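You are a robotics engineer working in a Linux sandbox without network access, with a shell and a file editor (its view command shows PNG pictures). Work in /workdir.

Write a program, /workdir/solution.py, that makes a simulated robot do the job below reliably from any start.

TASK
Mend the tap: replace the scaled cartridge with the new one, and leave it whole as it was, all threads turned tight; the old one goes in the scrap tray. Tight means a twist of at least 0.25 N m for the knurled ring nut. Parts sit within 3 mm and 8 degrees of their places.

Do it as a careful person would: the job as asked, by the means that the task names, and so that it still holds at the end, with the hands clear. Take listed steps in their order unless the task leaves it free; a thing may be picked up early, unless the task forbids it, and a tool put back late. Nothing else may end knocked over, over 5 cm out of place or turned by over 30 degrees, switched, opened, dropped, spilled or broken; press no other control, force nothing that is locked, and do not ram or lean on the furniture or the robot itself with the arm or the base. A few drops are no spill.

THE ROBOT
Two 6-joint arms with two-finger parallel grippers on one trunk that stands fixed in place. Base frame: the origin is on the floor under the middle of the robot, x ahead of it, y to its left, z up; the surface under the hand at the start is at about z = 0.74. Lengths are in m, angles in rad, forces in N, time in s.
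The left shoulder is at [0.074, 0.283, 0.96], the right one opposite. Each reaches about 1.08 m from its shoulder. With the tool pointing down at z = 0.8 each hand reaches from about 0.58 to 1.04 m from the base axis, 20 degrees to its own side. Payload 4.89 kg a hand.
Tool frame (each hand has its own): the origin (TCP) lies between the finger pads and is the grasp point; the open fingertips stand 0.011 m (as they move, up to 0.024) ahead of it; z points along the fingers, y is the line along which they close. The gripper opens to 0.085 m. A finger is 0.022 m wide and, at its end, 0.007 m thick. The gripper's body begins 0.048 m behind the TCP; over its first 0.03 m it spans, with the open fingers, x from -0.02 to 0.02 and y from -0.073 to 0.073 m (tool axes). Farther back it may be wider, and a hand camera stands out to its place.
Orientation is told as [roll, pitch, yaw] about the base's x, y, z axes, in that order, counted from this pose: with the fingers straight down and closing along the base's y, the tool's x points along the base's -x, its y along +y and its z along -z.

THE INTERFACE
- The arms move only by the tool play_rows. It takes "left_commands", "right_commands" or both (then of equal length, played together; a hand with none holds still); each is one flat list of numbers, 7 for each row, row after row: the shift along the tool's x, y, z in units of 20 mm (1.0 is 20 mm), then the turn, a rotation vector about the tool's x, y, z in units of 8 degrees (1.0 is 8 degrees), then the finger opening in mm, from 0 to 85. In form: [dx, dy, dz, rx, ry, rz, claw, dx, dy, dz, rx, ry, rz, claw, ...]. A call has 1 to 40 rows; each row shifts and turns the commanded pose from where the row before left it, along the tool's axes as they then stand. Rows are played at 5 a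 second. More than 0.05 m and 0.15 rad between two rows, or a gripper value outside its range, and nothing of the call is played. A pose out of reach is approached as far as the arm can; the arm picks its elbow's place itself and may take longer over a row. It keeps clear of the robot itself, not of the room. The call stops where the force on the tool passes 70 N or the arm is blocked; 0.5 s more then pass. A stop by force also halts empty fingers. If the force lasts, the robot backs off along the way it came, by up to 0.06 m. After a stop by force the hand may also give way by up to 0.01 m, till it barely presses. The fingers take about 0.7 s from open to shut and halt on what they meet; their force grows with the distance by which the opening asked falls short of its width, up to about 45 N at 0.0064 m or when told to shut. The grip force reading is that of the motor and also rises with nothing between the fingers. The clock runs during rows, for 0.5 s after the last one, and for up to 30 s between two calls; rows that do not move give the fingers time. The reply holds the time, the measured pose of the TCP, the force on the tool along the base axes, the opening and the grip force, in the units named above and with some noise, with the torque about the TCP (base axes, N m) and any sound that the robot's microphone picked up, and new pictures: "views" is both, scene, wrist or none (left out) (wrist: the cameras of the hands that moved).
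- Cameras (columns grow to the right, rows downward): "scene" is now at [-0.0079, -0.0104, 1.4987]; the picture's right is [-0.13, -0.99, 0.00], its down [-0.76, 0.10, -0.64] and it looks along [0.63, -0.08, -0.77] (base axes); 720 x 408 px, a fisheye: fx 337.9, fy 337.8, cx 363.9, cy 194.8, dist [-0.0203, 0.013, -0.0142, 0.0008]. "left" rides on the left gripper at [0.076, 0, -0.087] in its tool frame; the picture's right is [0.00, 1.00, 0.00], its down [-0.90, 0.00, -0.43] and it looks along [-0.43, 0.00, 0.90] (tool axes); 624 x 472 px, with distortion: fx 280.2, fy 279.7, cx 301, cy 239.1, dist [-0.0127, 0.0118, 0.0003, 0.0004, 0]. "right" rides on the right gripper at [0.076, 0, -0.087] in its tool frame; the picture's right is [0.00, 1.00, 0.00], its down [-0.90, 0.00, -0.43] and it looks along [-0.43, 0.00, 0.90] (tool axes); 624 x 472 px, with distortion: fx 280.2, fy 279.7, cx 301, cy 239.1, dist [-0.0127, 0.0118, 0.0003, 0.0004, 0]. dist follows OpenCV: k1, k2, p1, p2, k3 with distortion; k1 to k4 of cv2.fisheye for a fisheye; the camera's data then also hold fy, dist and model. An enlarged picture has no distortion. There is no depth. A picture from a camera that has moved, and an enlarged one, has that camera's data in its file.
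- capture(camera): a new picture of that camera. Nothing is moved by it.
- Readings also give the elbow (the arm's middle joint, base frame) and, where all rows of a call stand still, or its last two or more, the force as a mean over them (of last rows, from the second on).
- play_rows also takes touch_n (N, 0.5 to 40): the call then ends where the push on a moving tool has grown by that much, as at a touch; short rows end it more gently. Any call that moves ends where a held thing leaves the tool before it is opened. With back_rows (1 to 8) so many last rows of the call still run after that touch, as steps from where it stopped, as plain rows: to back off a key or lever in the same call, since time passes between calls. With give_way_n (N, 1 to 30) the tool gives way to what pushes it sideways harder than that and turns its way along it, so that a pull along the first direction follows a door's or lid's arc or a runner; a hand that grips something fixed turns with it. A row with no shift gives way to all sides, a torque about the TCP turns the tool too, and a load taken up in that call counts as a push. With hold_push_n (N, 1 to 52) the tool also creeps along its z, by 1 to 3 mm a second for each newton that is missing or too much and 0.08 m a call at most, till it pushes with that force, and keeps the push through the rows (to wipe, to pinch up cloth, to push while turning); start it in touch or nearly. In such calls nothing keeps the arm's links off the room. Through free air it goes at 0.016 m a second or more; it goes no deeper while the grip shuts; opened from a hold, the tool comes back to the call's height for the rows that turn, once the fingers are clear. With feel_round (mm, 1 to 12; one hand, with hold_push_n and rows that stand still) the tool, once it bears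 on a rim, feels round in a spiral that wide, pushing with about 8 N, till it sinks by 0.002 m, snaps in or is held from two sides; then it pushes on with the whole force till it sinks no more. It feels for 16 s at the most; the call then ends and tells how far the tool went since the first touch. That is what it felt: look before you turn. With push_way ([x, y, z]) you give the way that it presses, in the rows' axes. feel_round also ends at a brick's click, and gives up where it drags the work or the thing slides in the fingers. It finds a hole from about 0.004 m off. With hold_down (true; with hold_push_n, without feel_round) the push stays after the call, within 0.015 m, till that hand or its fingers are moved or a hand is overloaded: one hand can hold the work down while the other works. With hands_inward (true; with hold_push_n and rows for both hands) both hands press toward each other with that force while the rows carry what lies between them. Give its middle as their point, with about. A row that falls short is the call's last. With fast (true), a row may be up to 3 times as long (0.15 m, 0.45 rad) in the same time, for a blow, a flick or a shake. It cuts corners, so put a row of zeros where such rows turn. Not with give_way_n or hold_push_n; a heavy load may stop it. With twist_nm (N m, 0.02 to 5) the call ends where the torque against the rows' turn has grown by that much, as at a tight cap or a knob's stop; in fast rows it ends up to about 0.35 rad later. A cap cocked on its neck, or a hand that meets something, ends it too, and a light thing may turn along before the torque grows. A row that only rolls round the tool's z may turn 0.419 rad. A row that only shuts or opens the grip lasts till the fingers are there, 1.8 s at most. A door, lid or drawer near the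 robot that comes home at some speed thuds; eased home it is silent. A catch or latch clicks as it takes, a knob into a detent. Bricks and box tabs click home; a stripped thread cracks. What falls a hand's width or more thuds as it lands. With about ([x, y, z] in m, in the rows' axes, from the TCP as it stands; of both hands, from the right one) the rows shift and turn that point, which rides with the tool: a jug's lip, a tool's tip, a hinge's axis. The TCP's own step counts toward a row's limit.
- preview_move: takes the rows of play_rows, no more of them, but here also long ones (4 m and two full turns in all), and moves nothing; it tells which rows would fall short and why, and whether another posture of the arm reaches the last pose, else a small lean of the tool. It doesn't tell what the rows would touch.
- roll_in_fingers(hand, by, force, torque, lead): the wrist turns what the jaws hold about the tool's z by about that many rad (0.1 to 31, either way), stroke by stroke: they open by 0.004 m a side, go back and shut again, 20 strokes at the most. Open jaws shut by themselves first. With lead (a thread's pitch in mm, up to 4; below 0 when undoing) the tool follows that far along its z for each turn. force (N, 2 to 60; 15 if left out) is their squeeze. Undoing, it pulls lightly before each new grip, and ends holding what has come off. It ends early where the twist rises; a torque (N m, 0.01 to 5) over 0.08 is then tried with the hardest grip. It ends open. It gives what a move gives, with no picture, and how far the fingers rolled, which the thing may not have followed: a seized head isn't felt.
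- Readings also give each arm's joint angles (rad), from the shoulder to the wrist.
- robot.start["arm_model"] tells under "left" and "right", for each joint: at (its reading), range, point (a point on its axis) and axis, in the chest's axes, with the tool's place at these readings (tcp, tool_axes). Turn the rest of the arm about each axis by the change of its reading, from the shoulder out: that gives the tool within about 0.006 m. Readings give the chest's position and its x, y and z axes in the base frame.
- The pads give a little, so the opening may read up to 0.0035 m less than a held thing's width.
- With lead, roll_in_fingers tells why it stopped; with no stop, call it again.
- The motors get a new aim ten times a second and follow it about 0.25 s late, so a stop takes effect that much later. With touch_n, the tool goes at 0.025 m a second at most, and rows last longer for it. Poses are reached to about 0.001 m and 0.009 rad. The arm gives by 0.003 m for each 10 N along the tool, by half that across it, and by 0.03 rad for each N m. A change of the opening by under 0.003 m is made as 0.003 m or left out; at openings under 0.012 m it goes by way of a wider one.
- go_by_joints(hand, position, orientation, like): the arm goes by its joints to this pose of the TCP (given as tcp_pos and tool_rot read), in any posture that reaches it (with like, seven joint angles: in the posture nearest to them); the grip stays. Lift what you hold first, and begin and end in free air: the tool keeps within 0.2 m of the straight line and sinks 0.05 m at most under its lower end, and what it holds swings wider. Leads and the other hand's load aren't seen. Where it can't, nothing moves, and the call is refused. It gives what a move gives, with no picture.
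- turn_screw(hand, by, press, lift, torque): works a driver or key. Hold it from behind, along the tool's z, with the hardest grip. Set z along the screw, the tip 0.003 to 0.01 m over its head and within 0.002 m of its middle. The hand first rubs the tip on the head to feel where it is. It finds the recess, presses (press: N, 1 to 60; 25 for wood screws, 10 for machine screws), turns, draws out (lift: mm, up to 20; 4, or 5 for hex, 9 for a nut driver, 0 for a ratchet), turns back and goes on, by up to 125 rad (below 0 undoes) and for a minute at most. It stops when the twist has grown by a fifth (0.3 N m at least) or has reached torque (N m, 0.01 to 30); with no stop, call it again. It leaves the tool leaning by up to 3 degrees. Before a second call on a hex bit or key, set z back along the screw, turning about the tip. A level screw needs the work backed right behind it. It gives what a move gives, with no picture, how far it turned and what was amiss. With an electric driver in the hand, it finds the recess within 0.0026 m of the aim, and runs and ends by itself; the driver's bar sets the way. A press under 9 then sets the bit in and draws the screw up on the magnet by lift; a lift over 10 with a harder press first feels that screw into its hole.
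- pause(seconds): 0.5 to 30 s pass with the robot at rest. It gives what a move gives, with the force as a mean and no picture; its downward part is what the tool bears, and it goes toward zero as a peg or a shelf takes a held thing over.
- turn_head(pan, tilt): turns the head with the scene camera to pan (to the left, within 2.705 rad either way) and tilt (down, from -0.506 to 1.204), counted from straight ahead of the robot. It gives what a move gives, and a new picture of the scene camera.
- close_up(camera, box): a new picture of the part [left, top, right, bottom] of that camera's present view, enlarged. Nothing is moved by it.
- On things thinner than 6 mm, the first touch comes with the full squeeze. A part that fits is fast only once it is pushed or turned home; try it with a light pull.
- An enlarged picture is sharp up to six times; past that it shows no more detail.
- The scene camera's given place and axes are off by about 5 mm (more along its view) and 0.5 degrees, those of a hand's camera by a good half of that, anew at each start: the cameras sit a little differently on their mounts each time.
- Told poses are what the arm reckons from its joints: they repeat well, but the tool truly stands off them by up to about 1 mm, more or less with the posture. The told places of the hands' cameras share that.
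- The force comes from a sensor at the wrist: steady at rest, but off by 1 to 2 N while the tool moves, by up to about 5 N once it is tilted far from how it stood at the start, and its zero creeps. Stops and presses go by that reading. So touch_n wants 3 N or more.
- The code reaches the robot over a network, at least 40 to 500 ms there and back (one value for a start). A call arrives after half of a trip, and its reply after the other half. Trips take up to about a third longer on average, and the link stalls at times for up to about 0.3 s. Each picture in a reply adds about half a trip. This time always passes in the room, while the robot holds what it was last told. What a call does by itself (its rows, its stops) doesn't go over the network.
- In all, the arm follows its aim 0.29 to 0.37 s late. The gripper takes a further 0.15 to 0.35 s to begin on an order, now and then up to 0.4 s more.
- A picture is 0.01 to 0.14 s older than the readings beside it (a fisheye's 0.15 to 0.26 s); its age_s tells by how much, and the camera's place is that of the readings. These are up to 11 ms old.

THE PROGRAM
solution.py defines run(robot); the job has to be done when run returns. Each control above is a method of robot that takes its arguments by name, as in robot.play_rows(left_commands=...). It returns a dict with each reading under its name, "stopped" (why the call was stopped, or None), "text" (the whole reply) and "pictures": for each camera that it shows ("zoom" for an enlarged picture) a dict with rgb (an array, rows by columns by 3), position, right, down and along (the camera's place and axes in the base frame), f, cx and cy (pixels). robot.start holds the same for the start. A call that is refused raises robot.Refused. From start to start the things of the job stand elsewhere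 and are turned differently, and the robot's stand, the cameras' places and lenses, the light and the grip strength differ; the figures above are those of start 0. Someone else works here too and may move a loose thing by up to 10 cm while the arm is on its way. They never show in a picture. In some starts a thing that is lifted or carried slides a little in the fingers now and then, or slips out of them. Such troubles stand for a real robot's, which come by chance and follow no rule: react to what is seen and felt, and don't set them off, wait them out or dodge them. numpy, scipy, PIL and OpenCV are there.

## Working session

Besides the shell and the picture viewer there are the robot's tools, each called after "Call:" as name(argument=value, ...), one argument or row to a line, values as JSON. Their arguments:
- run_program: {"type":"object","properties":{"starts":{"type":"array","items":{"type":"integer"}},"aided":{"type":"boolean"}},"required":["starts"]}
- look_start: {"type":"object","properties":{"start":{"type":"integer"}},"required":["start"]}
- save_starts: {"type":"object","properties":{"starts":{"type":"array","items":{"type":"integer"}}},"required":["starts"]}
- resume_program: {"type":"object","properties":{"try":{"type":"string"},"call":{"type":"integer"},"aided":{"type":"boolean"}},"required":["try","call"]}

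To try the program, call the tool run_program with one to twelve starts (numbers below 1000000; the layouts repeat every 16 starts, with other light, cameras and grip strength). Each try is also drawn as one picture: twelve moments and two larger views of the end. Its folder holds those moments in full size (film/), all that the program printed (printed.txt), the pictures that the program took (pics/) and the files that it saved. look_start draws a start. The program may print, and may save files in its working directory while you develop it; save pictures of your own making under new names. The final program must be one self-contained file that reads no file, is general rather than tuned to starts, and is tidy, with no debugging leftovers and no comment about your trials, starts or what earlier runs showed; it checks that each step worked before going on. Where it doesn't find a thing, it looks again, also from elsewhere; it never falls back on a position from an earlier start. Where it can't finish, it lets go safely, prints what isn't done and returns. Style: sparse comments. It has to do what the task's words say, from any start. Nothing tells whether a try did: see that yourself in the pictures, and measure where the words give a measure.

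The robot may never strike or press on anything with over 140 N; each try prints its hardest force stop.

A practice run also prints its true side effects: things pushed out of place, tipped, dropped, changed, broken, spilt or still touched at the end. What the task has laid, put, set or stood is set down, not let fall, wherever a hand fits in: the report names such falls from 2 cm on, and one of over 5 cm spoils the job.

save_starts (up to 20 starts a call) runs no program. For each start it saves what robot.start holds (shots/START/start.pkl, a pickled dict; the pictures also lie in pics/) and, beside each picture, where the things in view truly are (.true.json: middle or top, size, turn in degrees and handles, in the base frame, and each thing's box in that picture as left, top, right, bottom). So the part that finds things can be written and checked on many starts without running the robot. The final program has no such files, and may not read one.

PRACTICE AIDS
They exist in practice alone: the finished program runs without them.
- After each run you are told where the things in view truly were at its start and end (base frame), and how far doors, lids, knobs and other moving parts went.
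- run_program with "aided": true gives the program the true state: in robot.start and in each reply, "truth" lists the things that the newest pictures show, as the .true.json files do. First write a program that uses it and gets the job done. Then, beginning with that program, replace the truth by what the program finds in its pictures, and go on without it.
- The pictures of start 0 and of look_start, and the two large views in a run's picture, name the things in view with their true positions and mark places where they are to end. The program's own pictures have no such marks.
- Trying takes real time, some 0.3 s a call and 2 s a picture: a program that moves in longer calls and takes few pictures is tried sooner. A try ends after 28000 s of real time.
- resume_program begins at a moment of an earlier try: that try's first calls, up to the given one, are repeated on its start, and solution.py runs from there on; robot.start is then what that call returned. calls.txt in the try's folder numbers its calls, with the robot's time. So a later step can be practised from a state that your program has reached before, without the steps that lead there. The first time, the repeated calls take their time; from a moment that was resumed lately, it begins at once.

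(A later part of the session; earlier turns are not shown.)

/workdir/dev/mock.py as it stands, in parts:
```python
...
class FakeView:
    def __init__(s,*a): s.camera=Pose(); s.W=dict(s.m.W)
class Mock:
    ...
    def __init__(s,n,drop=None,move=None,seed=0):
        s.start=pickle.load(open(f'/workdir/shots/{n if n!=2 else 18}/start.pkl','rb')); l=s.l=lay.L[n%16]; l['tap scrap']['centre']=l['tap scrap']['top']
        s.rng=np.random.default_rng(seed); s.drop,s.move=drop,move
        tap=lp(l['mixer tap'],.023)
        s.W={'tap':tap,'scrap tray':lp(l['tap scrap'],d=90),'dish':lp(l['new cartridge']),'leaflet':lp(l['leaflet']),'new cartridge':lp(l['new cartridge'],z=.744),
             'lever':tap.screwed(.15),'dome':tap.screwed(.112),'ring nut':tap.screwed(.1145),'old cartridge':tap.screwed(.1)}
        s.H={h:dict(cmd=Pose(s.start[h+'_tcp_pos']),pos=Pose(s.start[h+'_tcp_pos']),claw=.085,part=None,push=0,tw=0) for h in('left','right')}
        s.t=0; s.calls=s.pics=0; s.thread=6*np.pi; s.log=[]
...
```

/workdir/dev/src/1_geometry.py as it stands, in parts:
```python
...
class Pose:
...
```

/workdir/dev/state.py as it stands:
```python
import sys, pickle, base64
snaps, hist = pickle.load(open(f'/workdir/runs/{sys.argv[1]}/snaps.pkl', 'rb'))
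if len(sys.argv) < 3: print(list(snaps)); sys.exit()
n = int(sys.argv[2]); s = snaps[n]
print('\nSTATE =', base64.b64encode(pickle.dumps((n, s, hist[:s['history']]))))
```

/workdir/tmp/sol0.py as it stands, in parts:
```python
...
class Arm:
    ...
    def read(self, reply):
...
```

```bash
cd /workdir && cat dev/src/5_job.py
```

```text
# The repair

THREAD = 0.002 / (2 * np.pi)  # the nut's travel for each radian
ENGAGED = 0.0065  # the length of thread that it runs on
STROKE = 300 * DEG
BLADE = 0.0215  # the width of the lever's arm
HOLD = 17  # N, with which the other hand holds the tap down
TIGHT = 0.45  # N m, with a margin over the 0.25 that are asked


class Repair(Bench):

    # Taking hold

    def grips(self, part):
        """Ways to take the part from above: the hand's pose, the width between the fingers and a cost."""
        pose = part.pose
        if part in self.stack:
            return [(pose.screwed(part.hold), part.width, 0)]
        frames, pinches = [], []
        if abs(pose.tilt - 90 * DEG) > 40 * DEG:
            top = Pose(part.hold * UP) if pose.tilt < 90 * DEG else Pose((part.height - 0.025) * UP, turn(x=np.pi))
            flats = fan(180, 15) + 7.5 * DEG if part.shape is CARTRIDGE else fan(180, 30)
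            frames = [((pose * top).screwed(angle=a), part.width, 6 * abs(np.sin(a)) * part.keyed)
                      for a in flats if not part.keyed or abs(np.sin(a)) < 0.65]
        if abs(pose.tilt - 90 * DEG) < 50 * DEG:
            pinches = [((0.002 if part is self.lever else 0.01) * UP, np.cross(UP, pose.R[:, 2]), 0.008, part.width, 0),
                       (part.height / 2 * UP, pose.R[:, 2], 0.008, part.height, 30)]
        if part is self.lever:
            pinches += [((0.048, 0, 0.023), pose.R[:, 1], rise, BLADE, cost) for rise, cost in ((0.005, 18), (0.018, 22))]
        for point, closing, rise, width, cost in pinches:
            R = turn(z=heading(closing) - 90 * DEG) @ turn(x=np.arctan2(closing[2], norm(closing[:2])))
            frames += [(Pose(pose(point), R).screwed(rise, a), width, cost + 3 * a) for a in (0, np.pi)]
        return [(frame * Pose(0.005 * abs(lean) * UP, turn(y=lean)), width, cost + 25 * abs(lean))
                for frame, width, cost in frames for lean in fan(45, 15)]

    @staticmethod
    def delivers(arm, held, goals):
        return held.tilt < 12 * DEG and (not goals or any(arm.reaches(goal * held.inv) for goal in goals))

    def choose_grip(self, part, goals, arms):
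        grips, options = self.grips(part), []
        for arm, spare in product(arms, (0.02, 0.008)):
            hands, widths, _ = zip(*grips)
            cramps = sum(self.cramp(self.gaps(arm, poses, np.add(widths, spare), rolls=()), -0.002)
                         for poses in (hands, [self.before(hand) for hand in hands]))
            for (hand, width, cost), cramp in zip(grips, cramps):
                cost += cramp + 8 * (spare < 0.02) + 12 * (not self.delivers(arm, hand.inv * part.pose, goals))
                cost += 0.5 * abs(arm.posture(hand)[2]) + 20 * norm((hand.p - arm.base)[:2])
                cost += sum(4 + 4 * (by is arm) + 9 * (claw == width + spare) + 9 * (bad.R[:, 2] @ hand.R[:, 2] > 0.98)
                            for by, bad, claw in self.failed_grips
                            if norm(bad.p - hand.p) < 0.008 and abs(bad.R[:, 1] @ hand.R[:, 1]) > 0.98)
                options.append((cost, (arm, hand, width, spare)))
        if not cheapest(options):
            raise Setback(f'no hand can get at the {part.name}')
        return cheapest(options)[0]

    @staticmethod
    def before(hand):
        """Where the hand stands before it goes straight to this pose, and after it has left it."""
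        return hand.screwed(np.clip(OVER_TAP - hand.p[2], 0.028, 0.067))

    def draw_back(self, arm):
        arm.play([pose for pose in arm.line(arm.aim, self.before(arm.aim), 0.02) if arm.reaches(pose)])

    def pick(self, part, goals):
        if part in self.stack:
            part.pose = self.seat(part)
        arm, hand, width, spare = self.choose_grip(part, goals, self.arms)
        arm.claw = width + spare
        self.locate(arm, part, hand.yaw)
        arm, hand, width, spare = self.choose_grip(part, goals, [arm])
        arm.claw = width + spare
        try:
            self.seize(arm, part, hand, width)
        except Setback:
            self.failed_grips.append((arm, hand, width + spare))
            raise
        self.let_up(arm.mate)
        ends = arm.aim + (self.before(hand).p[2] - arm.aim.p[2]) * UP, self.before(hand)
        ways = [arm.line(arm.aim, end, 0.012) for end in ends[:1 if self.on_tap(part) else 2]]
        arm.play(min(ways, key=lambda rows: self.cramp(self.gaps(arm, rows), -1).sum()))
        return arm

    def seize(self, arm, part, hand, width):
        """Grips the part and, if it is on the tap, works it loose."""
        self.travel(arm, self.before(hand))
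        if arm.glide(hand, 0.005, touch_n=6):
            raise Setback(f'the fingers met something on their way to the {part.name}')
        fitted = self.on_tap(part)
        arm.grip(0 if fitted else width - 0.005)
        if abs(arm.opening - width) > 0.0036:
            raise Setback(f'the fingers missed the {part.name}')
        if fitted:
            self.hold_down(arm.mate)
            (self.unscrew if part is self.nut else self.pull_off)(arm, part)
        self.restack([p for p in self.stack if p is not part])
        arm.load, arm.held = part, hand.inv * part.pose
        arm.claw = width - 0.005

    def hold_down(self, helper):
        """Presses the tap's base onto the table with shut fingers."""
        helper.claw = 0.0
        tips = [self.tap.pose.screwed(0.03, a) * Pose([-0.05, 0, 0], turn(y=-lean * DEG))
                for a in fan(180, 15) for lean in (35, 45)]
        poses = [tip.screwed(fingertip(0) + 0.005, roll) for tip in tips for roll in fan(90, 45)]
        cramps = sum(self.cramp(self.gaps(helper, [pose.screwed(back) for pose in poses], rolls=fan(180, 30)))
                     for back in (0, 0.06))
        costs = cramps + [2 * norm(pose(0.1 * UP) - helper.aim.p) for pose in poses]
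        self.travel(helper, *[pose.screwed(0.06) for pose in cheapest(zip(costs, poses))])
        pose = helper.aim.screwed(-0.06)
        if not (helper.glide(pose, 0.005, touch_n=6) or helper.glide(pose + -0.016 * UP, 0.003, touch_n=6)):
            raise Setback("the other hand did not meet the tap's base")
        helper.press(HOLD, TABLE)

    def let_up(self, helper):
        if helper.claw == 0:
            helper.glide(helper.aim + 0.015 * UP)
            helper.glide(helper.aim.screwed(0.06), 0.03)
            self.withdraw(helper)

    def pull_off(self, arm, part):
        start = arm.aim
        arm.glide(start + 0.018 * UP, 0.0015)
        if arm.push < -7:
            arm.glide(start, 0.003)
            raise Setback(f'the {part.name} did not come off')
        if arm.opening < part.width - 0.005:
            raise Setback(f'the fingers slid off the {part.name}')

    def regrip(self, arm, roll, proud=0.0):
        """Takes the nut anew by its flats, with the wrist wound to about that roll; gives the idle push and twist."""
        arm.grip(self.nut.width + 0.014)
        arm.mate.press(HOLD, TABLE)
        rise = self.nut.pose.p[2] + proud + self.nut.hold - arm.pose.p[2]
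        arm.roll(np.round((roll - arm.posture(arm.aim)[2]) / (30 * DEG)) * 30 * DEG, rise)
        idle = arm.push, arm.twist
        arm.grip(0)
        if abs(arm.opening - self.nut.width) > 0.0036:
            raise Setback('the fingers missed the ring nut')
        return idle

    def unscrew(self, arm, part):
        for strokes in range(8):
            idle, _ = self.regrip(arm, -STROKE / 2, min(strokes * STROKE * THREAD, ENGAGED))
            turned = arm.aim.screwed(THREAD * STROKE, STROKE)
            arm.roll(STROKE, THREAD * STROKE + 0.003)
            if arm.push > idle - 3 and not arm.glide(turned + 0.012 * UP, 0.002, touch_n=5):
                return
            arm.glide(turned)
        raise Setback(f'the {part.name} did not come off')

    def check_load(self, arm):
        """Looks at how the part sits in the fingers now."""
        part = arm.load
        view = arm.look((arm.pose * arm.held)(part.shape.points), 0.012)
        guesses = [arm.aim * Pose(R=turn(y=lean)) * arm.held for lean in fan(24, 4)]
        spread = (0.005, 0.0005, 0.005, 0.005, 0.05, 0.05 if part is self.lever else 0.001)
        score, pose = search([view], part.shape, guesses, (0.014, 0, 0.018), MM, spread, arm.aim.R, keep=8)
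        seen = Pose(arm.pose.p, arm.aim.R).inv * pose
        slid = arm.held.inv * seen
        if score > 0.22 and (norm(slid(part.middle) - part.middle) > 2.5 * MM or norm(slid.rotvec) > 3 * DEG):
            arm.held = seen

    def hand_over(self, giver):
        """Lets the other hand take a part by its top; gives the hand that has it afterwards."""
        taker, part = giver.mate, giver.load
        self.check_load(giver)
        tops = [(Pose(max(part.hold, 0.031) * UP, turn(z=heading(giver.held.R[1]))), part.width)]
        if part is self.lever:
            tops = [(Pose(0.031 * UP), part.width), (Pose([0.055, 0, 0.032]), BLADE)]
        options = []
        for (top, width), spin, roll in product(tops, (0, np.pi), fan(180, 15)):
            grip = top.screwed(angle=spin)
            right = Pose([0.56, 0.02, 1.17], turn(z=45 * DEG) @ turn(y=-90 * DEG) @ turn(z=roll))
            give = right if giver.side < 0 else right * (giver.held * grip).inv
            take = give * giver.held * grip
            left = take if giver.side < 0 else give
            if min(self.gaps(giver, [give, give.screwed(0.07)], rolls=()).min(),
                   self.gaps(taker, [take, take.screwed(0.07)], rolls=()).min()) > 0.01:
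                a, b = giver.spheres(give), taker.spheres(take, width + 0.012)
                if (cdist(b[:, :3], a[:, :3]) - a[:, 3] - b[:, 3:]).min() > -0.002:
                    cost = 10 * abs(left.R[0, 2] - left.R[1, 2]) - 10 * left.R[2, 2] + 100 * top.p[0]
                    cost += abs(giver.posture(give)[2]) + abs(taker.posture(take)[2])
                    options.append((cost, (give, take, grip, width)))
        if not options:
            return giver
        give, take, grip, width = cheapest(options)[0]
        self.visit(giver, give)
        taker.claw = width + 0.012
        self.travel(taker, take.screwed(0.07))
        self.check_load(giver)
        take = give * giver.held * grip
        taker.glide(take.screwed(0.07))
        if taker.glide(take, 0.005, touch_n=6):
            raise Setback('the hands met')
        taker.grip(width - 0.005)
        if abs(taker.opening - width) > 0.0036:
            raise Setback(f'the other hand missed the {part.name}')
        giver.load, taker.load, taker.held = None, part, grip.inv
        giver.grip(giver.opening + 0.012)
        giver.glide(give.screwed(0.07))
        taker.glide(take.screwed(0.07))
        self.withdraw(giver)
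        return taker

    # Putting down

    def lower(self, arm, goal):
        """Lowers the held part toward a pose until it touches; gives how far above that pose it stands."""
        hand = goal * arm.held.inv
        arm.follow(arm.line(arm.aim, hand + (arm.aim.p[2] - hand.p[2]) * UP, 0.02))
        if not arm.glide(hand + -0.03 * UP, 0.003, touch_n=4):
            raise Setback(f'the {arm.load.name} met nothing to stand on')
        return arm.pose.p[2] - hand.p[2]

    def release(self, arm):
        part, arm.load = arm.load, None
        part.pose = arm.pose * arm.held
        arm.grip(arm.opening + 0.016)
        self.draw_back(arm)

    def set_down(self, arm, goal):
        part = arm.load
        self.check_load(arm)
        if self.lower(arm, goal) > 0.007:
            raise Setback(f'something was in the way of the {part.name}')
        self.release(arm)
        part.pose = goal
        if not self.glance(arm, part):
            raise Setback(f'the {part.name} did not stay as it was put')

    def handy(self, arm):
        """For each place on the table, the share of its surroundings where this arm can take a thing from above."""
        places = GRID[2::5, 2::5]
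        poses = [standing(p, TABLE + 0.04, heading(p - arm.base)) for p in places.reshape(-1, 3)]
        free = [links is not None and (not self.leaflet.pose or min(self.leaflet.distance(links[:, :3]) - links[:, 3]) > 0.025)
                for links in map(arm.links, poses)]
        free = np.kron(np.reshape(free, places.shape[:2]), np.ones((5, 5))) * (self.from_clutter > 0.06)
        return ndimage.gaussian_filter(free, 0.05 / CELL) * free

    def carry(self, arm, places, costs, height):
        """Brings the held part over the best of the places, upright if the grip allows it; gives its pose to be."""
        part, options = arm.load, []
        for attitude in turn(z=self.tap.pose.yaw + arm.held.yaw * (not part.keyed)), part.pose.R:
            for place, cost in zip(places, costs):
                goals = [part.resting(place, place[2], turn(z=a) @ attitude, part.middle) for a in fan(180, 30)]
                cramps = sum(self.cramp(self.gaps(arm, [goal * arm.held.inv + rise * UP for goal in goals]))
                             for rise in (0.004, 0.07))
                options += zip(cost + 0.1 * cramps + 0.03 * np.arange(len(goals)), goals)
            if cheapest(options):
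                break
        self.travel(arm, *[goal * arm.held.inv + height * UP for goal in cheapest(options)])
        return (arm.aim + -height * UP) * arm.held

    def park(self, arm, takers=()):
        """Sets the held part down on a free place; takers: the arms of which one must get at it there."""
        self.withdraw(arm.mate)
        handy = np.minimum(self.handy(arm), np.max([self.handy(taker) for taker in takers or [arm]], 0))
        room = np.min([thing.distance(GRID + 0.004 * UP) for thing in self.obstacles()], 0)
        merit = 2 + handy + 8 * np.minimum(room, 0.08) - 1.5 * norm((GRID - arm.aim.p)[..., :2], axis=2)
        places = peaks(merit * WORK_AREA * (handy > 0) * (room > 0.05), 0.1, 0.025, 25)
        self.set_down(arm, self.carry(arm, places, [-lookup(merit, place) for place in places], 0.035))

    def take(self, part, goals):
        return next((arm for arm in self.arms if arm.load is part), None) or self.pick(part, goals)

    def fetch(self, part, goals=()):
        """Gets the part, by its top, into a hand that can bring it to one of the goals."""
        for _ in range(4):
            arm = self.take(part, goals)
            if self.delivers(arm, arm.held, goals) and norm(arm.held(part.middle)[:2]) < 0.012:
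                return arm
            if arm.held.tilt > 50 * DEG and abs(arm.held.R[1, 2]) < 0.5:
                arm = self.hand_over(arm)
            self.park(arm, [a for a in self.arms if self.delivers(a, Pose(-part.hold * UP), goals)])
        raise Setback(f'the {part.name} could not be taken the right way up')

    # The steps

    def take_off(self, part):
        self.park(self.fetch(part))

    def scrapped(self, part):
        return part in self.obstacles() and all(abs(self.tray.pose.inv(part.pose(part.middle))) < [0.056, 0.046, 0.036])

    def scrap(self, part):
        spots = list(product((0, -0.018, 0.018, -0.036, 0.036), (0, -0.013, 0.013, -0.026, 0.026), [0.004]))
        places = self.tray.pose(spots)
        goals = [standing(place, TABLE + 0.074, a) for place in places for a in fan(180, 90)]
        arm = self.take(part, goals)
        if not self.delivers(arm, Pose(-part.hold * UP), goals):
            arm = self.fetch(part, goals)
        self.withdraw(arm.mate)
        goal = self.carry(arm, places, 5 * norm(spots, axis=1), 0.07)
        if not self.glance(arm, self.tray, 0.25):
            raise Setback('the scrap tray is not where it was last seen')
        self.set_down(arm, goal)

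    def proud(self, arm):
        """How far the held part stands above its seat."""
        return (arm.pose * arm.held).p[2] - self.seat(arm.load).p[2]

    def offer(self, arm, part):
        """Brings the held part over the tap and lowers it until it has started into its place."""
        rise = OVER_TAP - TABLE - part.seat - part.hold + 0.008
        spins = fan(0 if part.keyed else 180, 30)
        if part is self.nut:
            spins += heading(arm.posture(self.seat(part))[0][0]) + STROKE / 2 + arm.held.yaw - self.tap.pose.yaw
        hands = [self.seat(part).screwed(rise, spin) * arm.held.inv for spin in spins]
        spin = spins[np.argmin(self.cramp(self.gaps(arm, hands, rolls=())) + abs(spins - spins[0]))]
        for attempt in range(3):
            self.visit(arm, self.seat(part).screwed(rise, spin) * arm.held.inv)
            seen = self.tap_seen_by is arm and not attempt and self.glance(arm, self.tap)
            if not seen or norm(seen.p - self.tap.pose.p) > 0.004:
                self.measure_tap(arm)
                self.travel(arm, self.seat(part).screwed(rise, spin) * arm.held.inv)
            self.check_load(arm)
            if arm.held.tilt > (4 if part is self.nut else 12) * DEG:
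                break
            self.lower(arm, self.seat(part).screwed(angle=spin))
            if self.proud(arm) > 0.0125:
                arm.play([arm.aim] * 2, hold_push_n=12, feel_round=4)
            if self.proud(arm) < 0.0125:
                return
            arm.glide(arm.aim + (rise - self.proud(arm)) * UP)
        self.park(arm)
        raise Setback(f'the {part.name} did not go onto the tap')

    def push_home(self, arm, part):
        """Pushes the held part down; a cartridge is turned to and fro until its lug finds the slot."""
        start, home = arm.aim, self.seat(part).p[2]
        for a in [*fan(10, 5), 0] if part is self.new else [0]:
            if arm.aim is not start:
                arm.glide(start.screwed(angle=a))
            arm.press(30 if part is self.new else 22, home - arm.held.p[2] - 0.002)
            high = self.proud(arm)
            arm.ease()
            if high < 0.004:
                break

    def screw_on(self, arm, part):
        self.hold_down(arm.mate)
        turned, arm.load, part.pose = 0.0, None, self.seat(part)
        for _ in range(9):
            before = arm.posture(arm.pose)[2]
            angle = -min(STROKE, before + 160 * DEG)
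            arm.press(6, part.pose.p[2] - arm.held.p[2] - 0.004)
            stopped = arm.roll(angle, THREAD * angle, 0.25 if turned - angle < 5.5 * np.pi else 0.1, twist_nm=0.2)
            turned += before - arm.posture(arm.pose)[2]
            arm.ease()
            if stopped and self.tighten(arm):
                break
            self.regrip(arm, STROKE / 2, max(ENGAGED - turned * THREAD, 0))
        else:
            raise Setback('the ring nut does not come tight')
        if turned < 5 * np.pi:
            raise Setback('the ring nut jammed on its thread')
        arm.load = part

    def tighten(self, arm):
        """Turns the nut on in small steps; tells whether the twist, taken over several readings, got high enough."""
        _, idle = self.regrip(arm, 0)
        twists = [0.0] * 6
        while np.mean(twists[-6:]) < TIGHT and len(twists) < 24:
            arm.roll(-1.5 * DEG)
            twists.append(arm.twist - idle)
        return np.mean(twists[-6:]) >= TIGHT

    def prove_seat(self, arm, part):
        """Presses on the part's top with the fingertips and checks that it is all the way down."""
        arm.claw = 0.0 if part.keyed else 0.03
        top = self.seat(part).p[2] + part.height + fingertip(arm.claw)
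        hand = standing(self.tap.pose.p, top, arm.aim.yaw)
        arm.glide(hand + 0.012 * UP)
        arm.grip(arm.claw)
        arm.glide(hand + -0.006 * UP, 0.003, touch_n=4)
        for force in () if part is self.nut else (28, 42, 58):
            arm.press(force, top - 0.004)
            if arm.snapped or part is self.new and arm.pose.p[2] < top + MM:
                break
        high = arm.pose.p[2] - top
        arm.glide(hand + max(0.006, OVER_TAP - top) * UP)
        arm.grip(0.07)
        part.pose = self.seat(part).screwed(max(high, 0))
        if abs(high) > 0.0027:
            raise Setback(f'the {part.name} is not seated')

    def fit(self, part):
        if part in self.stack:
            return
        goals = [self.seat(part).screwed(OVER_TAP - TABLE - part.seat - part.hold, a)
                 for a in fan(0 if part.keyed else 180, 90)]
        if not any(arm.load for arm in self.arms):
            arm = self.choose_grip(part, goals, self.arms)[0]
            if self.tap_seen_by is not arm and self.delivers(arm, Pose(-part.hold * UP), goals) and not self.on_tap(part):
                self.measure_tap(arm)
        arm = self.fetch(part, goals)
        arm.snapped = False
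        self.offer(arm, part)
        (self.screw_on if part is self.nut else self.push_home)(arm, part)
        self.release(arm)
        self.let_up(arm.mate)
        self.prove_seat(arm, part)
        self.restack([*self.stack, part])
        self.measure_tap(arm)

    def back_out(self):
        """After a setback: frees the hands from whatever they touch, keeping hold only of a loose part."""
        for arm in sorted(self.arms, key=lambda arm: -arm.opening):
            if norm(arm.aim.p - arm.rest.p) > 2 * MM:
                if not arm.load and arm.opening > 0.01:
                    arm.ease()
                    arm.grip(arm.opening + 0.012)
                self.draw_back(arm)

    def look_over(self, _):
        self.robot.turn_head(pan=0, tilt=0.8)
        for arm in self.arms:
            arm.follow(arm.line(arm.aim, arm.rest, 0.045))
            for a in (40, -40):
                if arm.calibrate():
                    break
                arm.glide(arm.rest.screwed(angle=a * DEG))
            if abs(wrap(arm.aim.yaw - arm.rest.yaw)) > DEG:
                arm.glide(arm.rest)
        self.survey()

    def persist(self, step, part):
        """Does a step; after a setback it takes stock and tries again."""
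        self.step_start = len(self.history) - 1
        for attempt in range(10):
            try:
                if attempt and part in self.parts:
                    self.back_out()
                    self.survey()
                    if part in self.obstacles():
                        self.seek(part)
                step(part)
                break
            except self.mishaps as setback:
                print(f'Setback: {setback}')
        else:
            return part is self.old and self.scrapped(part)
        with suppress(*self.mishaps):
            if part in self.parts:
                self.keep_track(part)
        return True

    def let_go(self):
        with suppress(*self.mishaps):
            self.back_out()
        for arm in self.arms:
            with suppress(*self.mishaps):
                if arm.load:
                    self.park(arm)
            with suppress(*self.mishaps):
                if arm.load:
                    arm.glide(arm.aim + (TABLE - arm.aim.p[2]) * UP, 0.005, touch_n=4)
                    self.release(arm)
                self.withdraw(arm)

    def steps(self):
        return [(self.look_over, self.tap), *product([self.take_off], (self.lever, self.dome, self.nut)),
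                (self.scrap, self.old), *product([self.fit], (self.new, self.nut, self.dome, self.lever))]

    def work(self):
        steps = self.steps()
        while steps and self.persist(*steps[0]):
            steps.pop(0)
        if not steps and not self.scrapped(self.old) and not self.persist(self.scrap, self.old):
            steps = [(self.scrap, self.old)]
        self.let_go()
        for step, part in steps:
            print(f"Not done: {step.__name__.replace('_', ' ')} the {part.name}")


def run(robot):
    Repair(robot).work()
```

```bash
cd /workdir && sed -n 134,168p dev/src/4_bench.py; cat dev/mock.py; cat dev/m1.py
```

```text
    def withdraw(self, arm):
        if norm(arm.aim.p - arm.rest.p) > 2 * MM:
            self.travel(arm, arm.rest)
            if not arm.load:
                arm.grip(OPEN)

    def visit(self, arm, goal):
        self.withdraw(arm.mate)
        self.travel(arm, goal)

    # Looking the table over

    def overview(self):
        for arm in self.arms:
            self.withdraw(arm)
        scene = View(self.robot.close_up(camera='scene', box=[170, 70, 560, 330])['pictures']['zoom'])
        views = [scene] + [arm.look(arm.pose(FINGERS.points), 1.0) for arm in self.arms]
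        self.history.append(views)
        return views

    @staticmethod
    def by_colour(views, shape, colour, size, height, turns, floor=TABLE):
        """The best fit of a shape at the patches of its colour, in whichever view shows it best."""
        likeness = sum(view.plan(np.exp(-(norm(view.tint - colour, axis=2) / (0.55 * norm(colour))) ** 2), height)
                       for view in views)
        likeness = ndimage.gaussian_filter(likeness, size / 4 / CELL) - ndimage.gaussian_filter(likeness, size / CELL)
        return best(search([view], shape, [standing(place, floor, a) for a in turns], (0.036, 0.036, 0), 0.003, ON_TABLE)
                    for place in peaks(likeness * WORK_AREA, 0.4 * likeness[WORK_AREA].max(), 0.07, 3)
                    for view in views if view.shows(place))

    @staticmethod
    def by_hands(views, shape, guesses, extent=0.036):
        """The pose as the hands' cameras see it, which is truer than from the head; else the first guess."""
        score, pose = best(search([view], shape, guesses, (extent, extent, 0), 0.003, ON_TABLE) for view in views[1:])
        pose = pose if score > 0.25 else guesses[0]
"""Kinematic stand-in for the simulator, for checking logic and planning only."""
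import sys,pickle,glob,time,traceback
sys.path.insert(0,'/workdir/dev'); import lay, tools
open('/workdir/tmp/sol.py','w').write(''.join(open(f).read() for f in sorted(glob.glob('/workdir/dev/src/[1-9]*.py'))))
sys.path.insert(0,'/workdir/tmp'); import sol; from sol import *
def lp(t,off=0,z=TABLE,d=0): x,y,a=lay.P(t,off); return standing((x,y),z,(a+d)*DEG)
class FakeView:
    def __init__(s,*a): s.camera=Pose(); s.W=dict(s.m.W)
class Mock:
    class Refused(Exception): pass
    def __init__(s,n,drop=None,move=None,seed=0):
        s.start=pickle.load(open(f'/workdir/shots/{n if n!=2 else 18}/start.pkl','rb')); l=s.l=lay.L[n%16]; l['tap scrap']['centre']=l['tap scrap']['top']
        s.rng=np.random.default_rng(seed); s.drop,s.move=drop,move
        tap=lp(l['mixer tap'],.023)
        s.W={'tap':tap,'scrap tray':lp(l['tap scrap'],d=90),'dish':lp(l['new cartridge']),'leaflet':lp(l['leaflet']),'new cartridge':lp(l['new cartridge'],z=.744),
             'lever':tap.screwed(.15),'dome':tap.screwed(.112),'ring nut':tap.screwed(.1145),'old cartridge':tap.screwed(.1)}
        s.H={h:dict(cmd=Pose(s.start[h+'_tcp_pos']),pos=Pose(s.start[h+'_tcp_pos']),claw=.085,part=None,push=0,tw=0) for h in('left','right')}
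        s.t=0; s.calls=s.pics=0; s.thread=6*np.pi; s.log=[]
    def reply(s,stopped=None):
        r=dict(stopped=stopped,time_s=s.t)
        for h,H in s.H.items(): r.update({h+'_tcp_pos':H['pos'].p,h+'_tool_rot':Rotation.from_matrix(H['pos'].R).as_euler('xyz'),h+'_wrist_force':[0,0,H['push']],h+'_moment':[0,0,H['tw']],h+'_opening':H['w'] if H['part'] else H['claw']})
        return r
    def turn_head(s,**k): pass
    def pause(s,seconds): s.t+=seconds; return s.reply()
    def close_up(s,**k): s.pics+=1; s.t+=1; return dict(pictures=dict(zoom=None))
    def level(s,p):
        P=np.array([[p[0],p[1],TABLE+.002]])
        return max([TABLE]+[TABLE+h for k,sh,h in(('tap',TAP,.025),('scrap tray',TRAY,.004),('dish',DISH,.004)) if sh.distance(s.W[k].inv(P))[0]<0])
    def scatter(s,part,c,r,Rs):
        while True:
            p=c+turn(z=s.rng.uniform(0,7))@[s.rng.uniform(*r),0,0]; pose=part.resting(p,s.level(p),Rs[s.rng.integers(len(Rs))],part.middle)
            P=pose(part.shape.points)+.0045*UP
            if min(t.shape.distance(s.W[t.name].inv(P)).min() for t in s.things.values() if t is not part)>.004 and lookup(s.job.from_clutter,P).min()>.02: break
        s.W[part.name]=pose; s.log.append(f'{part.name} at {pose.p} tilt {pose.tilt/DEG:.0f}')
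    def play_rows(s,touch_n=None,twist_nm=None,**k):
        h='left' if 'left_commands' in k else 'right'; H=s.H[h]; arm=s.job.arms[h=='right']; rows=np.reshape(k[h+'_commands'],(-1,7)); s.calls+=1; s.t+=.8; tap=s.W['tap']
        assert 1<=len(rows)<=40
        for r in rows:
            assert norm(r[:3])<=2.5 and (norm(r[3:6])*8*DEG<=.15 or (norm(r[3:5])<1e-4 and abs(r[5])*8*DEG<=.419)) and 0<=r[6]<=85,r
            H['cmd']=H['cmd']*Pose(r[:3]*FLIP*.02,turn(*r[3:6]*FLIP*8*DEG)); s.t+=.2+(.6 if len(rows)==1 and abs(H['claw']-r[6]/1000)>.002 else 0); H['claw']=r[6]/1000
            c=H['cmd']; assert arm.links(c+-.002*UP) is not None or arm.links(c) is not None,('out of reach',h,c.p,arm.posture(c)[2])
            if H['part'] and H['claw']>H['w']: H['part']=None
            if not H['part']:
                for p in s.job.parts:
                    q=s.W[p.name].inv*H['pos']; w=p.width
                    if norm((s.W[p.name].p-tap.p)[:2])<.01 and abs(q.p[2]-p.hold)>.006: continue
                    w=.022 if q.p[0]>.04 and p.shape is LEVER else p.height if abs(q.R[2,1])>.7 else w
                    if (norm(q.p-p.middle)<.033 or w==.022 and norm(q.p-[.05,0,.02])<.025) and H['claw']<w<=H.get('last',1) and not (p is s.job.nut and s.job.dome in s.job.stack): H.update(part=p,w=w,held=q.inv); break
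            H['last']=H['claw']; p=H['part']; z=c.p[2]; H['tw']=0; stop=None
            if p:
                pose=c*H['held']; over=norm((pose.p-tap.p)[:2])<.004; low=pose(p.shape.edges[:,:3])[:,2].min()
                floor=TABLE+p.seat+(p is s.job.nut)*(6*np.pi-s.thread)*THREAD if over else s.level(pose.p)
                z+=max(0,floor-low)
                if p is s.job.nut and over and (s.thread>0 or floor>low):
                    s.thread=max(0,s.thread+r[5]*8*DEG); H['tw']=max(0,s.thread-6*np.pi)*5
                    if s.thread>0: z=c.p[2]+floor-low
                    if twist_nm and H['tw']>twist_nm: stop='asked'; s.thread=6*np.pi
            elif H['claw']<.035:
                tip=c(-fingertip(H['claw'])*UP); tops=[s.W[q.name].p[2]+q.height for q in s.job.parts if norm((s.W[q.name].p-tip)[:2])<.01 and (H['claw']<.01 or not q.keyed)]
                z+=max(0,max(tops+[s.level(tip)])-tip[2])
            H['pos']=c+(z-c.p[2])*UP; H['push']=2200*(z-c.p[2])
            if p: s.W[p.name]=H['pos']*H['held']
            if p and s.drop and s.drop[0]==p.name and arm.load and not touch_n and norm(r[:2])>.3:
                s.drop=(s.drop[0],s.drop[1]-1)
                if s.drop[1]<=0:
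                    A=p.attitudes(); k_=s.rng.integers(3); A=[R for R in A if round(R[2,2])==k_-1] or A
                    s.scatter(p,c.p,(0,.18),A); H['part']=s.drop=None; stop='the held thing left the tool'
            if s.move and not p and s.t>s.move[1]:
                q=s.things[s.move[0]]
                if .1<norm(s.W[q.name].p-c.p)<.2 and norm((s.W[q.name].p-tap.p)[:2])>.05: s.scatter(q,s.W[q.name].p,(.05,.1),[s.W[q.name].R]); s.move=None
            if touch_n and abs(H['push'])>touch_n: stop='asked'
            if stop:
                for G in s.H.values(): G['cmd']=G['pos']; G['push']=0
                return s.reply(stop)
        return s.reply()
def trial(n,verbose=False,**kw):
    m=Mock(n,**kw); job=m.job=Repair(m); m.things={t.name:t for t in(job.tap,job.tray,job.dish,job.leaflet,*job.parts)}
    for a in job.arms: a.aim=a.pose=m.H[a.name]['cmd']
    def search(views,shape,guesses,extent,*a,**k):
        for t in m.things.values():
            c=getattr(t,'middle',UP*0); T=m.W[t.name]
            for g in guesses:
                if t.shape is shape and norm(g(c)-T(c))<norm(extent)+.004 and g.R[:,2]@T.R[:,2]>.9: return .5,(T if getattr(t,'keyed',1) else T.screwed(angle=(T.inv*g).yaw))
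        return 0.05,guesses[0]
    sol.search=search; sol.settle=lambda v,sh,p,*a:search(v,sh,[p],(0,0,0)); sol.View=FakeView; Arm.calibrate=lambda s:True
    Bench.by_colour=staticmethod(lambda v,shape,*a:(.5,[m.W[t.name] for t in m.things.values() if t.shape is shape][-1]))
    def chart(s,views):
        c=np.array(m.l['small teal t-shirt']['centre'][:2]); free=(norm(GRID[...,:2]-c,axis=2)>.115)&(abs(GRID[...,1])<.58)&(abs(GRID[...,0]-.73)<.42)
        s.from_clutter=ndimage.distance_transform_edt(free)*CELL
    Bench.chart=chart; Bench.find_lug=lambda *a:None
    Bench.change=lambda s,e:sum(np.exp(-(norm((GRID-W[p.name](p.middle))[...,:2]-.008,axis=2)/.02)**2) for p in s.parts for W in(e[0].W,m.W) if norm(e[0].W[p.name].p-m.W[p.name].p)>.005)+0*GRID[...,0]
    FakeView.m=m
    Bench.is_blue=lambda s,v,part,pose:norm(m.W['new cartridge'].p-pose.p)<.01
    out=[]; sol.print=lambda *a:out.append(' '.join(map(str,a)))
    for name in('pick','set_down','hand_over','hold_down'):
        def wrapped(*a,f=getattr(job,name),name=name):
            r=f(*a)
            if verbose: out.append({'pick':lambda:f'{r.name[0].upper()}:{a[0].name[:4]}','set_down':lambda:f'->{a[1].p[:2]}{a[1].yaw/DEG:.0f}','hand_over':lambda:f'HO {a[0].name}>{r.name}','hold_down':lambda:f'(h{heading(a[0].aim.R[:,2])/DEG:.0f},{a[0].aim.tilt/DEG:.0f})'}[name]())
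            return r
        setattr(job,name,wrapped)
    t0=time.time()
    try: job.work()
    except Exception: out.append(traceback.format_exc()[-900:])
    tap=m.W['tap']; ok=all(norm(m.W[p.name].p-tap.screwed(p.seat).p)<.002 for p in job.parts if p is not job.old) and norm(m.W['old cartridge'].p-m.W['scrap tray'].p)<.06
    print(n,'OK ' if ok else 'FAIL',f't={m.t:.0f} calls={m.calls} pics={m.pics} cpu={time.time()-t0:.0f}',kw or '',*m.log,'|',*(out if verbose or not ok else [len(out)]),flush=True)
    return ok
if __name__=='__main__':
    for n in map(int,sys.argv[1:]): trial(n,True)
import sys; sys.path.insert(0,'/workdir/dev')
import mock; from mock import *
np.set_printoptions(precision=3,suppress=True)
init=Mock.__init__
def noisy(s,n,**k):
    init(s,n,**k); r=s.rng
    d=Pose(np.r_[r.normal(0,.006,2),0],turn(z=r.normal(0,.03))); tap=s.W['tap']; new=tap*d
    for name in('tap','lever','dome','ring nut','old cartridge'): s.W[name]=new*tap.inv*s.W[name]
    for name in('leaflet','scrap tray'): s.W[name]=s.W[name]*Pose(np.r_[r.normal(0,.006,2),0],turn(z=r.normal(0,.02)))
Mock.__init__=noisy
mode,a,b=sys.argv[1],int(sys.argv[2]),int(sys.argv[3])
names=['lever','dome','ring nut','old cartridge','new cartridge']
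for seed in range(a,b):
    r=np.random.default_rng(seed+999); kw={}
    if 'd' in mode: kw['drop']=(names[r.integers(5)],int(r.integers(1,12)))
    if 'm' in mode: kw['move']=(['lever','dome','ring nut','new cartridge'][r.integers(4)],int(r.integers(0,400)))
    trial(seed%16,seed=seed,**kw)
```

```bash
cd /workdir && cat dev/harness.py; cat tmp/drop.py; cat dev/res.sh dev/sum.sh dev/lg.sh; ls runs | tail -30; df -h /workdir | tail -1
```

```text
# ---- development harness: logs only; the program above never sees the truth ----
import pickle, sys, time, traceback
np.set_printoptions(precision=1, suppress=True, linewidth=220)
NAMES = {'tap': ('mixer tap', .023), 'lever': ('tap lever', .0315), 'dome': ('chrome dome', 0), 'ring nut': ('knurled ring nut', 0), 'old cartridge': ('scaled cartridge', .0016), 'new cartridge': ('new cartridge', .0016), 'scrap tray': ('scrap tray', 0)}
HOOK = globals().get('HOOK', lambda job, spy: None)
class Spy:
    def __init__(s, robot): s.r, s.start, s.Refused, s.W, s.log, s.n, s.t, s.ctx, s.job = robot, robot.start, robot.Refused, {}, [], 0, 0, [], None
    def say(s, *a): s.out.write(' '.join(map(str, (f'[{s.n} {s.t:.0f}s]', *a))) + '\n'); s.out.flush()
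    def __getattr__(s, k):
        def call(**kw):
            r = getattr(s.r, k)(**kw); s.n += 1; s.t = r.get('time_s', s.t)
            for t in r.pop('truth', None) or []:
                if 'tilt' in t: s.W[t['name']] = dict(t, n=s.n)
            if k == 'close_up':
                a = s.job.arms[kw['camera'] == 'right']
                s.log.append(dict(n=s.n, ctx=list(s.ctx), cam=kw['camera'], pic={k: v for k, v in r['pictures']['zoom'].items() if k != 'rgb'}, jpg=cv2.imencode('.jpg', r['pictures']['zoom']['rgb'], [1, 96, cv2.IMWRITE_JPEG_SAMPLING_FACTOR, cv2.IMWRITE_JPEG_SAMPLING_FACTOR_444])[1] if s.ctx[-1:] != ['survey'] else None, truth=dict(s.W), hand=(a.pose.p, a.aim.R, a.opening), corr=(a.correction.p, a.correction.R), held=a.load and (a.load.name, a.held.p, a.held.R), stack=[p.name for p in s.job.stack], fits=[]))
            extra = {k: v for k, v in r.items() if k == 'heard' or 'reach' in k or k == 'stopped' and v and 'asked' not in v}
            if extra: s.say('   !', extra)
            if 'feel_round' in kw: s.say('   feel', {k: v for k, v in r.items() if not k.startswith(('left_', 'right_', 'chest', 'head', 'text', 'pictures', 'time_s', 'stopped'))})
            if k == 'play_rows':
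                h = 'left' if 'left_commands' in kw else 'right'
                s.rows.write(f"{s.n} {s.t} {'/'.join(s.ctx[-2:])} {h} n={len(kw[h+'_commands'])//7} claw={kw[h+'_commands'][6]:.0f} " + ' '.join(str(r[h+'_'+x]).replace(' ', '') for x in ('tcp_pos', 'tool_rot', 'wrist_force', 'moment', 'opening', 'gripper_force')) + f" other {r[('right' if h == 'left' else 'left') + '_wrist_force']} {str(r['stopped'])[:30]}\n"); s.rows.flush()
            return r
        return call
    def err(s, thing, pose):
        name, off = NAMES.get(thing.name, (0, 0)); t = s.W.get(name)
        if not t or pose is None: return ''
        a = (t['yaw'] - 90)*DEG
        if t['tilt'] > 25: return f"est {pose.p*1000} tilt {pose.tilt/DEG:.0f} true {t['centre']} {t['yaw']} {t['tilt']}"
        c = pose([off, 0, getattr(thing, 'height', 0)/2]) - t['centre']; c[2] = pose(thing.shape.edges[:, :3])[:, 2].min() - t['foot_top_z'][0]
        return f"err {c*1000} yaw {wrap(pose.yaw - a)/DEG:.1f} tilt {pose.tilt/DEG:.1f}/{t['tilt']}" + ' (old truth)'*(t['n'] != s.log[-1]['n'])
def PP(p): return p and (p.p, p.R)
def snapshot(job, spy):
    things = {t.name: PP(t.pose) for t in (job.tap, job.tray, job.dish, job.leaflet, *job.parts)}
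    arms = [dict(aim=PP(a.aim), claw=a.claw, load=a.load and a.load.name, held=PP(a.held), correction=PP(a.correction), f=a.f, middle=a.middle, size=a.size) for a in job.arms]
    spy.snaps[spy.n] = dict(things=things, arms=arms, stack=[p.name for p in job.stack], by=job.tap_seen_by and job.tap_seen_by.name, clutter=np.float16(job.from_clutter), history=len(job.history), step=spy.step)
def restore(spy, s, hist):
    spy.start = dict(spy.start, pictures={n: dict(f=a['f'], cx=a['middle'][0], cy=a['middle'][1], rgb=np.zeros((*a['size'][::-1], 3))) for n, a in zip(('left', 'right'), s['arms'])})
    job = Repair(spy); T = {t.name: t for t in (job.tap, job.tray, job.dish, job.leaflet, *job.parts)}
    for k, p in s['things'].items(): T[k].pose = p and Pose(*p)
    for arm, a in zip(job.arms, s['arms']):
        arm.aim, arm.claw, arm.load, arm.held, arm.correction = Pose(*a['aim']), a['claw'], T.get(a['load']), a['held'] and Pose(*a['held']), Pose(*a['correction'])
    job.restack([T[n] for n in s['stack']]); job.tap_seen_by = s['by'] and job.arms[s['by'] == 'right']; job.from_clutter = np.float64(s['clutter'])
    job.history = [[View(dict(rgb=cv2.imdecode(im, 1), f=f, cx=m[0], cy=m[1], position=p, right=R[:, 0], down=R[:, 1], along=R[:, 2])) for im, f, m, p, R in h] for h in hist]
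    steps = job.steps()[s['step']:][:globals().get('STEPS', 9)]; spy.step = s['step'] - 1
    def work():
        for step in steps:
            if not job.persist(*step[:2]): return print('Not done')
    job.work = work
    return job
def run(robot):
    spy = Spy(robot); spy.out = open('log.txt', 'w'); spy.rows = open('rows.txt', 'w'); G = run.__globals__
    spy.snaps, spy.step, spy.setbacks = {}, -1, 0
    if 'STATE' in G: import base64; spy.n, *st = pickle.loads(base64.b64decode(STATE))
    job = spy.job = restore(spy, *st) if 'STATE' in G else Repair(spy)
    raw = G['search']
    def search(*a, **k):
        r = spy.last = raw(*a, **k)
        if spy.log: spy.log[-1]['fits'].append((r[0], r[1].p, r[1].R))
        return r
    G['search'] = search
    def say(*a):
        spy.say('PRINT', *a); sys.stdout.write(' '.join(map(str, a)) + '\n'); spy.setbacks += 'Setback' in str(a[0])
        if spy.setbacks > G.get('MOST', 3): raise KeyboardInterrupt
    G['print'] = say
    notes = dict(
        inspect=lambda r, arm, thing, *a: f'{r[0]:.2f} {spy.err(thing, r[1])}',
        look_for=lambda r, part, place: f'{np.round(place[:2]*1000)} {r[0]:.2f} ({spy.last[0]:.2f}) {spy.err(part, r[1])}',
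        choose_grip=lambda r, *a: f'{r[0].name} {r[1].p*1000} yaw {r[1].yaw/DEG:.0f} tilt {r[1].tilt/DEG:.0f} {r[3]}' , hand_over=lambda r, *a: r.name,
        measure_tap=lambda r, arm: spy.err(job.tap, job.tap.pose) + f' at {job.tap.pose.p[:2]*1000} {job.tap.pose.yaw/DEG:.1f}',
        glance=lambda r, arm, thing, *a: f'{spy.last[0]:.2f} {spy.err(thing, spy.last[1])} off {(spy.last[1].p - thing.pose.p)*1000}',
        check_load=lambda r, arm: f'{spy.last[0]:.2f} seen {(arm.aim.inv*spy.last[1]).p*1000} {(arm.aim.inv*spy.last[1]).rotvec/DEG} held {arm.held.p*1000} {arm.held.rotvec/DEG} {spy.err(arm.load, arm.pose*arm.held)}',
        lower=lambda r, arm, *a: f'{r*1000:.1f} at {arm.pose.p*1000}', press=lambda r, *a: '', calibrate=lambda r: f'{spy.last[0]:.2f}',
        find=lambda r, thing, *a: f'{thing.pose.p[:2]*1000} {thing.pose.yaw/DEG:.0f}', tighten=lambda r, arm: f'{r} {arm.twist}', prove_seat=lambda r, arm, part: f'{(part.pose.p[2] - job.seat(part).p[2])*1000:.1f}', find_lug=lambda r, arm, part, *a: spy.err(part, part.pose), likely_places=lambda r, *a: [tuple(np.round(p[:2], 2).tolist()) for p in r])
    def watch(o, name):
        f = getattr(o, name)
        def g(*a, **k):
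            who = ' '.join(x.name for x in (o, *a) if isinstance(x, (Arm, Thing))); spy.ctx.append(name)
            spy.step += name == 'persist'
            if name in ('persist', 'offer', 'back_out', 'screw_on', 'hand_over', 'pick'): snapshot(job, spy)
            if name in ('take_off', 'scrap', 'fit', 'seek', 'offer', 'hand_over', 'screw_on'): spy.say('==', name, who)
            try: r = f(*a, **k)
            finally: spy.ctx.pop()
            if name in notes: spy.say('  ', name, who, notes[name](r, *a), f'z {o.pose.p[2]:.4f} F {o.push}' if name == 'press' else '')
            return r
        g.__name__ = name; setattr(o, name, g)
    for o in (job, *job.arms):
        for name in {*notes, 'persist', 'offer', 'take_off', 'scrap', 'fit', 'seek', 'survey', 'pick', 'hold_down', 'pull_off', 'unscrew', 'screw_on', 'tighten', 'prove_seat', 'push_home', 'hand_over', 'park', 'back_out'}:
            if hasattr(o, name): watch(o, name)
    try:
        (HOOK(job, spy) or job.work)()
    except KeyboardInterrupt: pass
    finally:
        pickle.dump((spy.snaps, [[(cv2.imencode('.jpg', v.rgb, [1, 97])[1], v.f, v.middle, v.camera.p, v.camera.R) for v in h] for h in job.history]), open('snaps.pkl', 'wb'))
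        import resource; spy.say('END cpu', round(time.process_time()), 'MB', resource.getrusage(0).ru_maxrss//1024); pickle.dump(spy.log, open('shots.pkl', 'wb'))

MOST = 16
def HOOK(job, spy):
    rng = np.random.default_rng(int(spy.start['pictures']['scene']['rgb'].sum())); left = {k: rng.choice([.035, .045, .05, .05, .06, .08, .15, .25, .35]) if rng.random() < CHANCE else 99 for k in range(1, 9)}
    for arm in job.arms:
        def play(poses, arm=arm, raw=arm.play, **o):
            if arm.load and not o and 'push_home' not in spy.ctx and spy.step in left:
                for k, (a, b) in enumerate(zip([arm.aim, *poses], poses)):
                    left[spy.step] -= norm(a.p - b.p)
                    if left[spy.step] < 0:
                        del left[spy.step]; raw(poses[:k + 1]); part, claw, here = arm.load, arm.claw, arm.aim
                        tilted = here * Pose(R=turn(*rng.normal(0, .12, 2)))
                        if job.gaps(arm, [tilted]).min() > .003: raw(arm.line(here, tilted, .02))
                        arm.load, arm.claw = None, arm.opening + .008; raw([arm.aim]*3); raw(arm.line(arm.aim, here, .02))
                        spy.say('DROP', part.name, here.p*1000); arm.load, arm.claw = part, claw; return raw([here])
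            return raw(poses, **o)
        arm.play = play
CHANCE = .3
#!/bin/bash
cd /workdir; python dev/state.py $1 $2 > tmp/hook.py; echo -e "STEPS = ${3:-1}\nMOST = 4" >> tmp/hook.py; dev/build.sh tmp/hook.py
#!/bin/bash
# short digest of runs
for r in /workdir/runs/$1_*; do echo "-- $(basename $r)"; 
grep -E "PRINT|tighten|prove_seat|seek|feel |hand_over|'heard': '[^ps]" $r/log.txt | sed 's/  */ /g' | cut -c1-100 | tr '\n' ';'; echo
grep -A8 "== offer" $r/log.txt | grep " lower " | awk '{printf "%s ", $5}'; echo -n " | tw "; grep "screw_on/tighten" $r/rows.txt | grep "n=1 claw=0" | awk '{split($10,a,","); printf "%s ", a[3]}' | tr -d ']'; echo; done
#!/bin/bash
grep -v "inspect .* tap\|calibrate" /workdir/runs/$1/log.txt | sed 's/  */ /g; s/\[ /[/g; s/ \]/]/g; s/; the commanded pose is now the measured one//' | cut -c1-${2:-170}
036_start67
036_start68
036_start69
036_start70
036_start71
036_start72
037_start48
037_start49
037_start51
037_start52
037_start53
037_start54
037_start55
037_start56
038_start67
039_start72
040_start63
041_start64
042_start70
043_start71
044_start68
045_start36
045_start37
045_start40
045_start41
045_start42
045_start43
045_start44
045_start45
045_start47
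/dev/vda        252G  4.7G   77G   6% /
```

```bash
cd /workdir && python - <<'E'
s=open('dev/mock.py').read()
s=s.replace("""    def __init__(s,*a): s.camera=Pose(); s.W=dict(s.m.W)
""","""    def __init__(s,*a): s.camera=Pose(); s.W=dict(s.m.W)
    def ignore(s,*a): pass
    def shows(s,P): return np.ones(np.shape(P)[:-1],bool)
""")
open('dev/mock.py','w').write(s)
E
(timeout 550 python dev/m1.py n 0 8 > tmp/a.txt 2>&1 &); timeout 550 python dev/m1.py dm 100 110 > tmp/b.txt 2>&1; sleep 5; cut -c1-330 tmp/a.txt tmp/b.txt
```

```text
0 OK  t=669 calls=245 pics=72 cpu=7 {'seed': 0} | 0
1 OK  t=664 calls=254 pics=72 cpu=8 {'seed': 1} | 0
2 OK  t=651 calls=245 pics=72 cpu=7 {'seed': 2} | 0
3 OK  t=664 calls=245 pics=72 cpu=7 {'seed': 3} | 0
4 OK  t=649 calls=243 pics=70 cpu=7 {'seed': 4} | 0
5 OK  t=643 calls=241 pics=68 cpu=7 {'seed': 5} | 0
6 OK  t=677 calls=249 pics=76 cpu=7 {'seed': 6} | 0
7 OK  t=643 calls=241 pics=68 cpu=7 {'seed': 7} | 0
4 OK  t=773 calls=275 pics=91 cpu=10 {'seed': 100, 'drop': ('dome', 1), 'move': ('new cartridge', 218)} dome at [0.758 0.05  0.765] tilt 0 new cartridge at [0.918 0.248 0.739] tilt 0 | 2
5 OK  t=806 calls=291 pics=92 cpu=10 {'seed': 101, 'drop': ('ring nut', 3), 'move': ('new cartridge', 89)} new cartridge at [0.783 0.448 0.739] tilt 0 ring nut at [0.799 0.219 0.766] tilt 180 | 2
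6 OK  t=763 calls=275 pics=93 cpu=10 {'seed': 102, 'drop': ('dome', 10), 'move': ('ring nut', 28)} ring nut at [ 0.713 -0.191  0.74 ] tilt 0 dome at [0.802 0.075 0.74 ] tilt 0 | 2
7 OK  t=815 calls=294 pics=95 cpu=11 {'seed': 103, 'drop': ('dome', 6), 'move': ('new cartridge', 21)} new cartridge at [0.858 0.15  0.739] tilt 0 dome at [0.831 0.353 0.767] tilt 90 | 2
8 OK  t=847 calls=302 pics=96 cpu=12 {'seed': 104, 'drop': ('ring nut', 3), 'move': ('lever', 297)} ring nut at [0.821 0.051 0.766] tilt 180 lever at [0.935 0.215 0.74 ] tilt 0 | 2
9 OK  t=756 calls=271 pics=89 cpu=9 {'seed': 105, 'drop': ('new cartridge', 1), 'move': ('lever', 5)} lever at [0.625 0.128 0.74 ] tilt 0 new cartridge at [0.748 0.162 0.739] tilt 0 | 2
10 OK  t=777 calls=276 pics=94 cpu=9 {'seed': 106, 'drop': ('new cartridge', 8), 'move': ('new cartridge', 211)} new cartridge at [0.832 0.247 0.739] tilt 0 new cartridge at [0.737 0.058 0.764] tilt 0 | 2
11 OK  t=783 calls=284 pics=87 cpu=9 {'seed': 107, 'drop': ('dome', 9), 'move': ('new cartridge', 361)} dome at [ 0.855 -0.286  0.767] tilt 90 | 1
12 OK  t=666 calls=251 pics=76 cpu=7 {'seed': 108, 'drop': ('old cartridge', 9), 'move': ('dome', 203)} dome at [0.641 0.129 0.74 ] tilt 0 | 1
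13 OK  t=872 calls=315 pics=105 cpu=11 {'seed': 109, 'drop': ('new cartridge', 5), 'move': ('lever', 243)} lever at [ 0.95  -0.155  0.74 ] tilt 0 new cartridge at [ 0.841 -0.166  0.782] tilt 90 | 2
```

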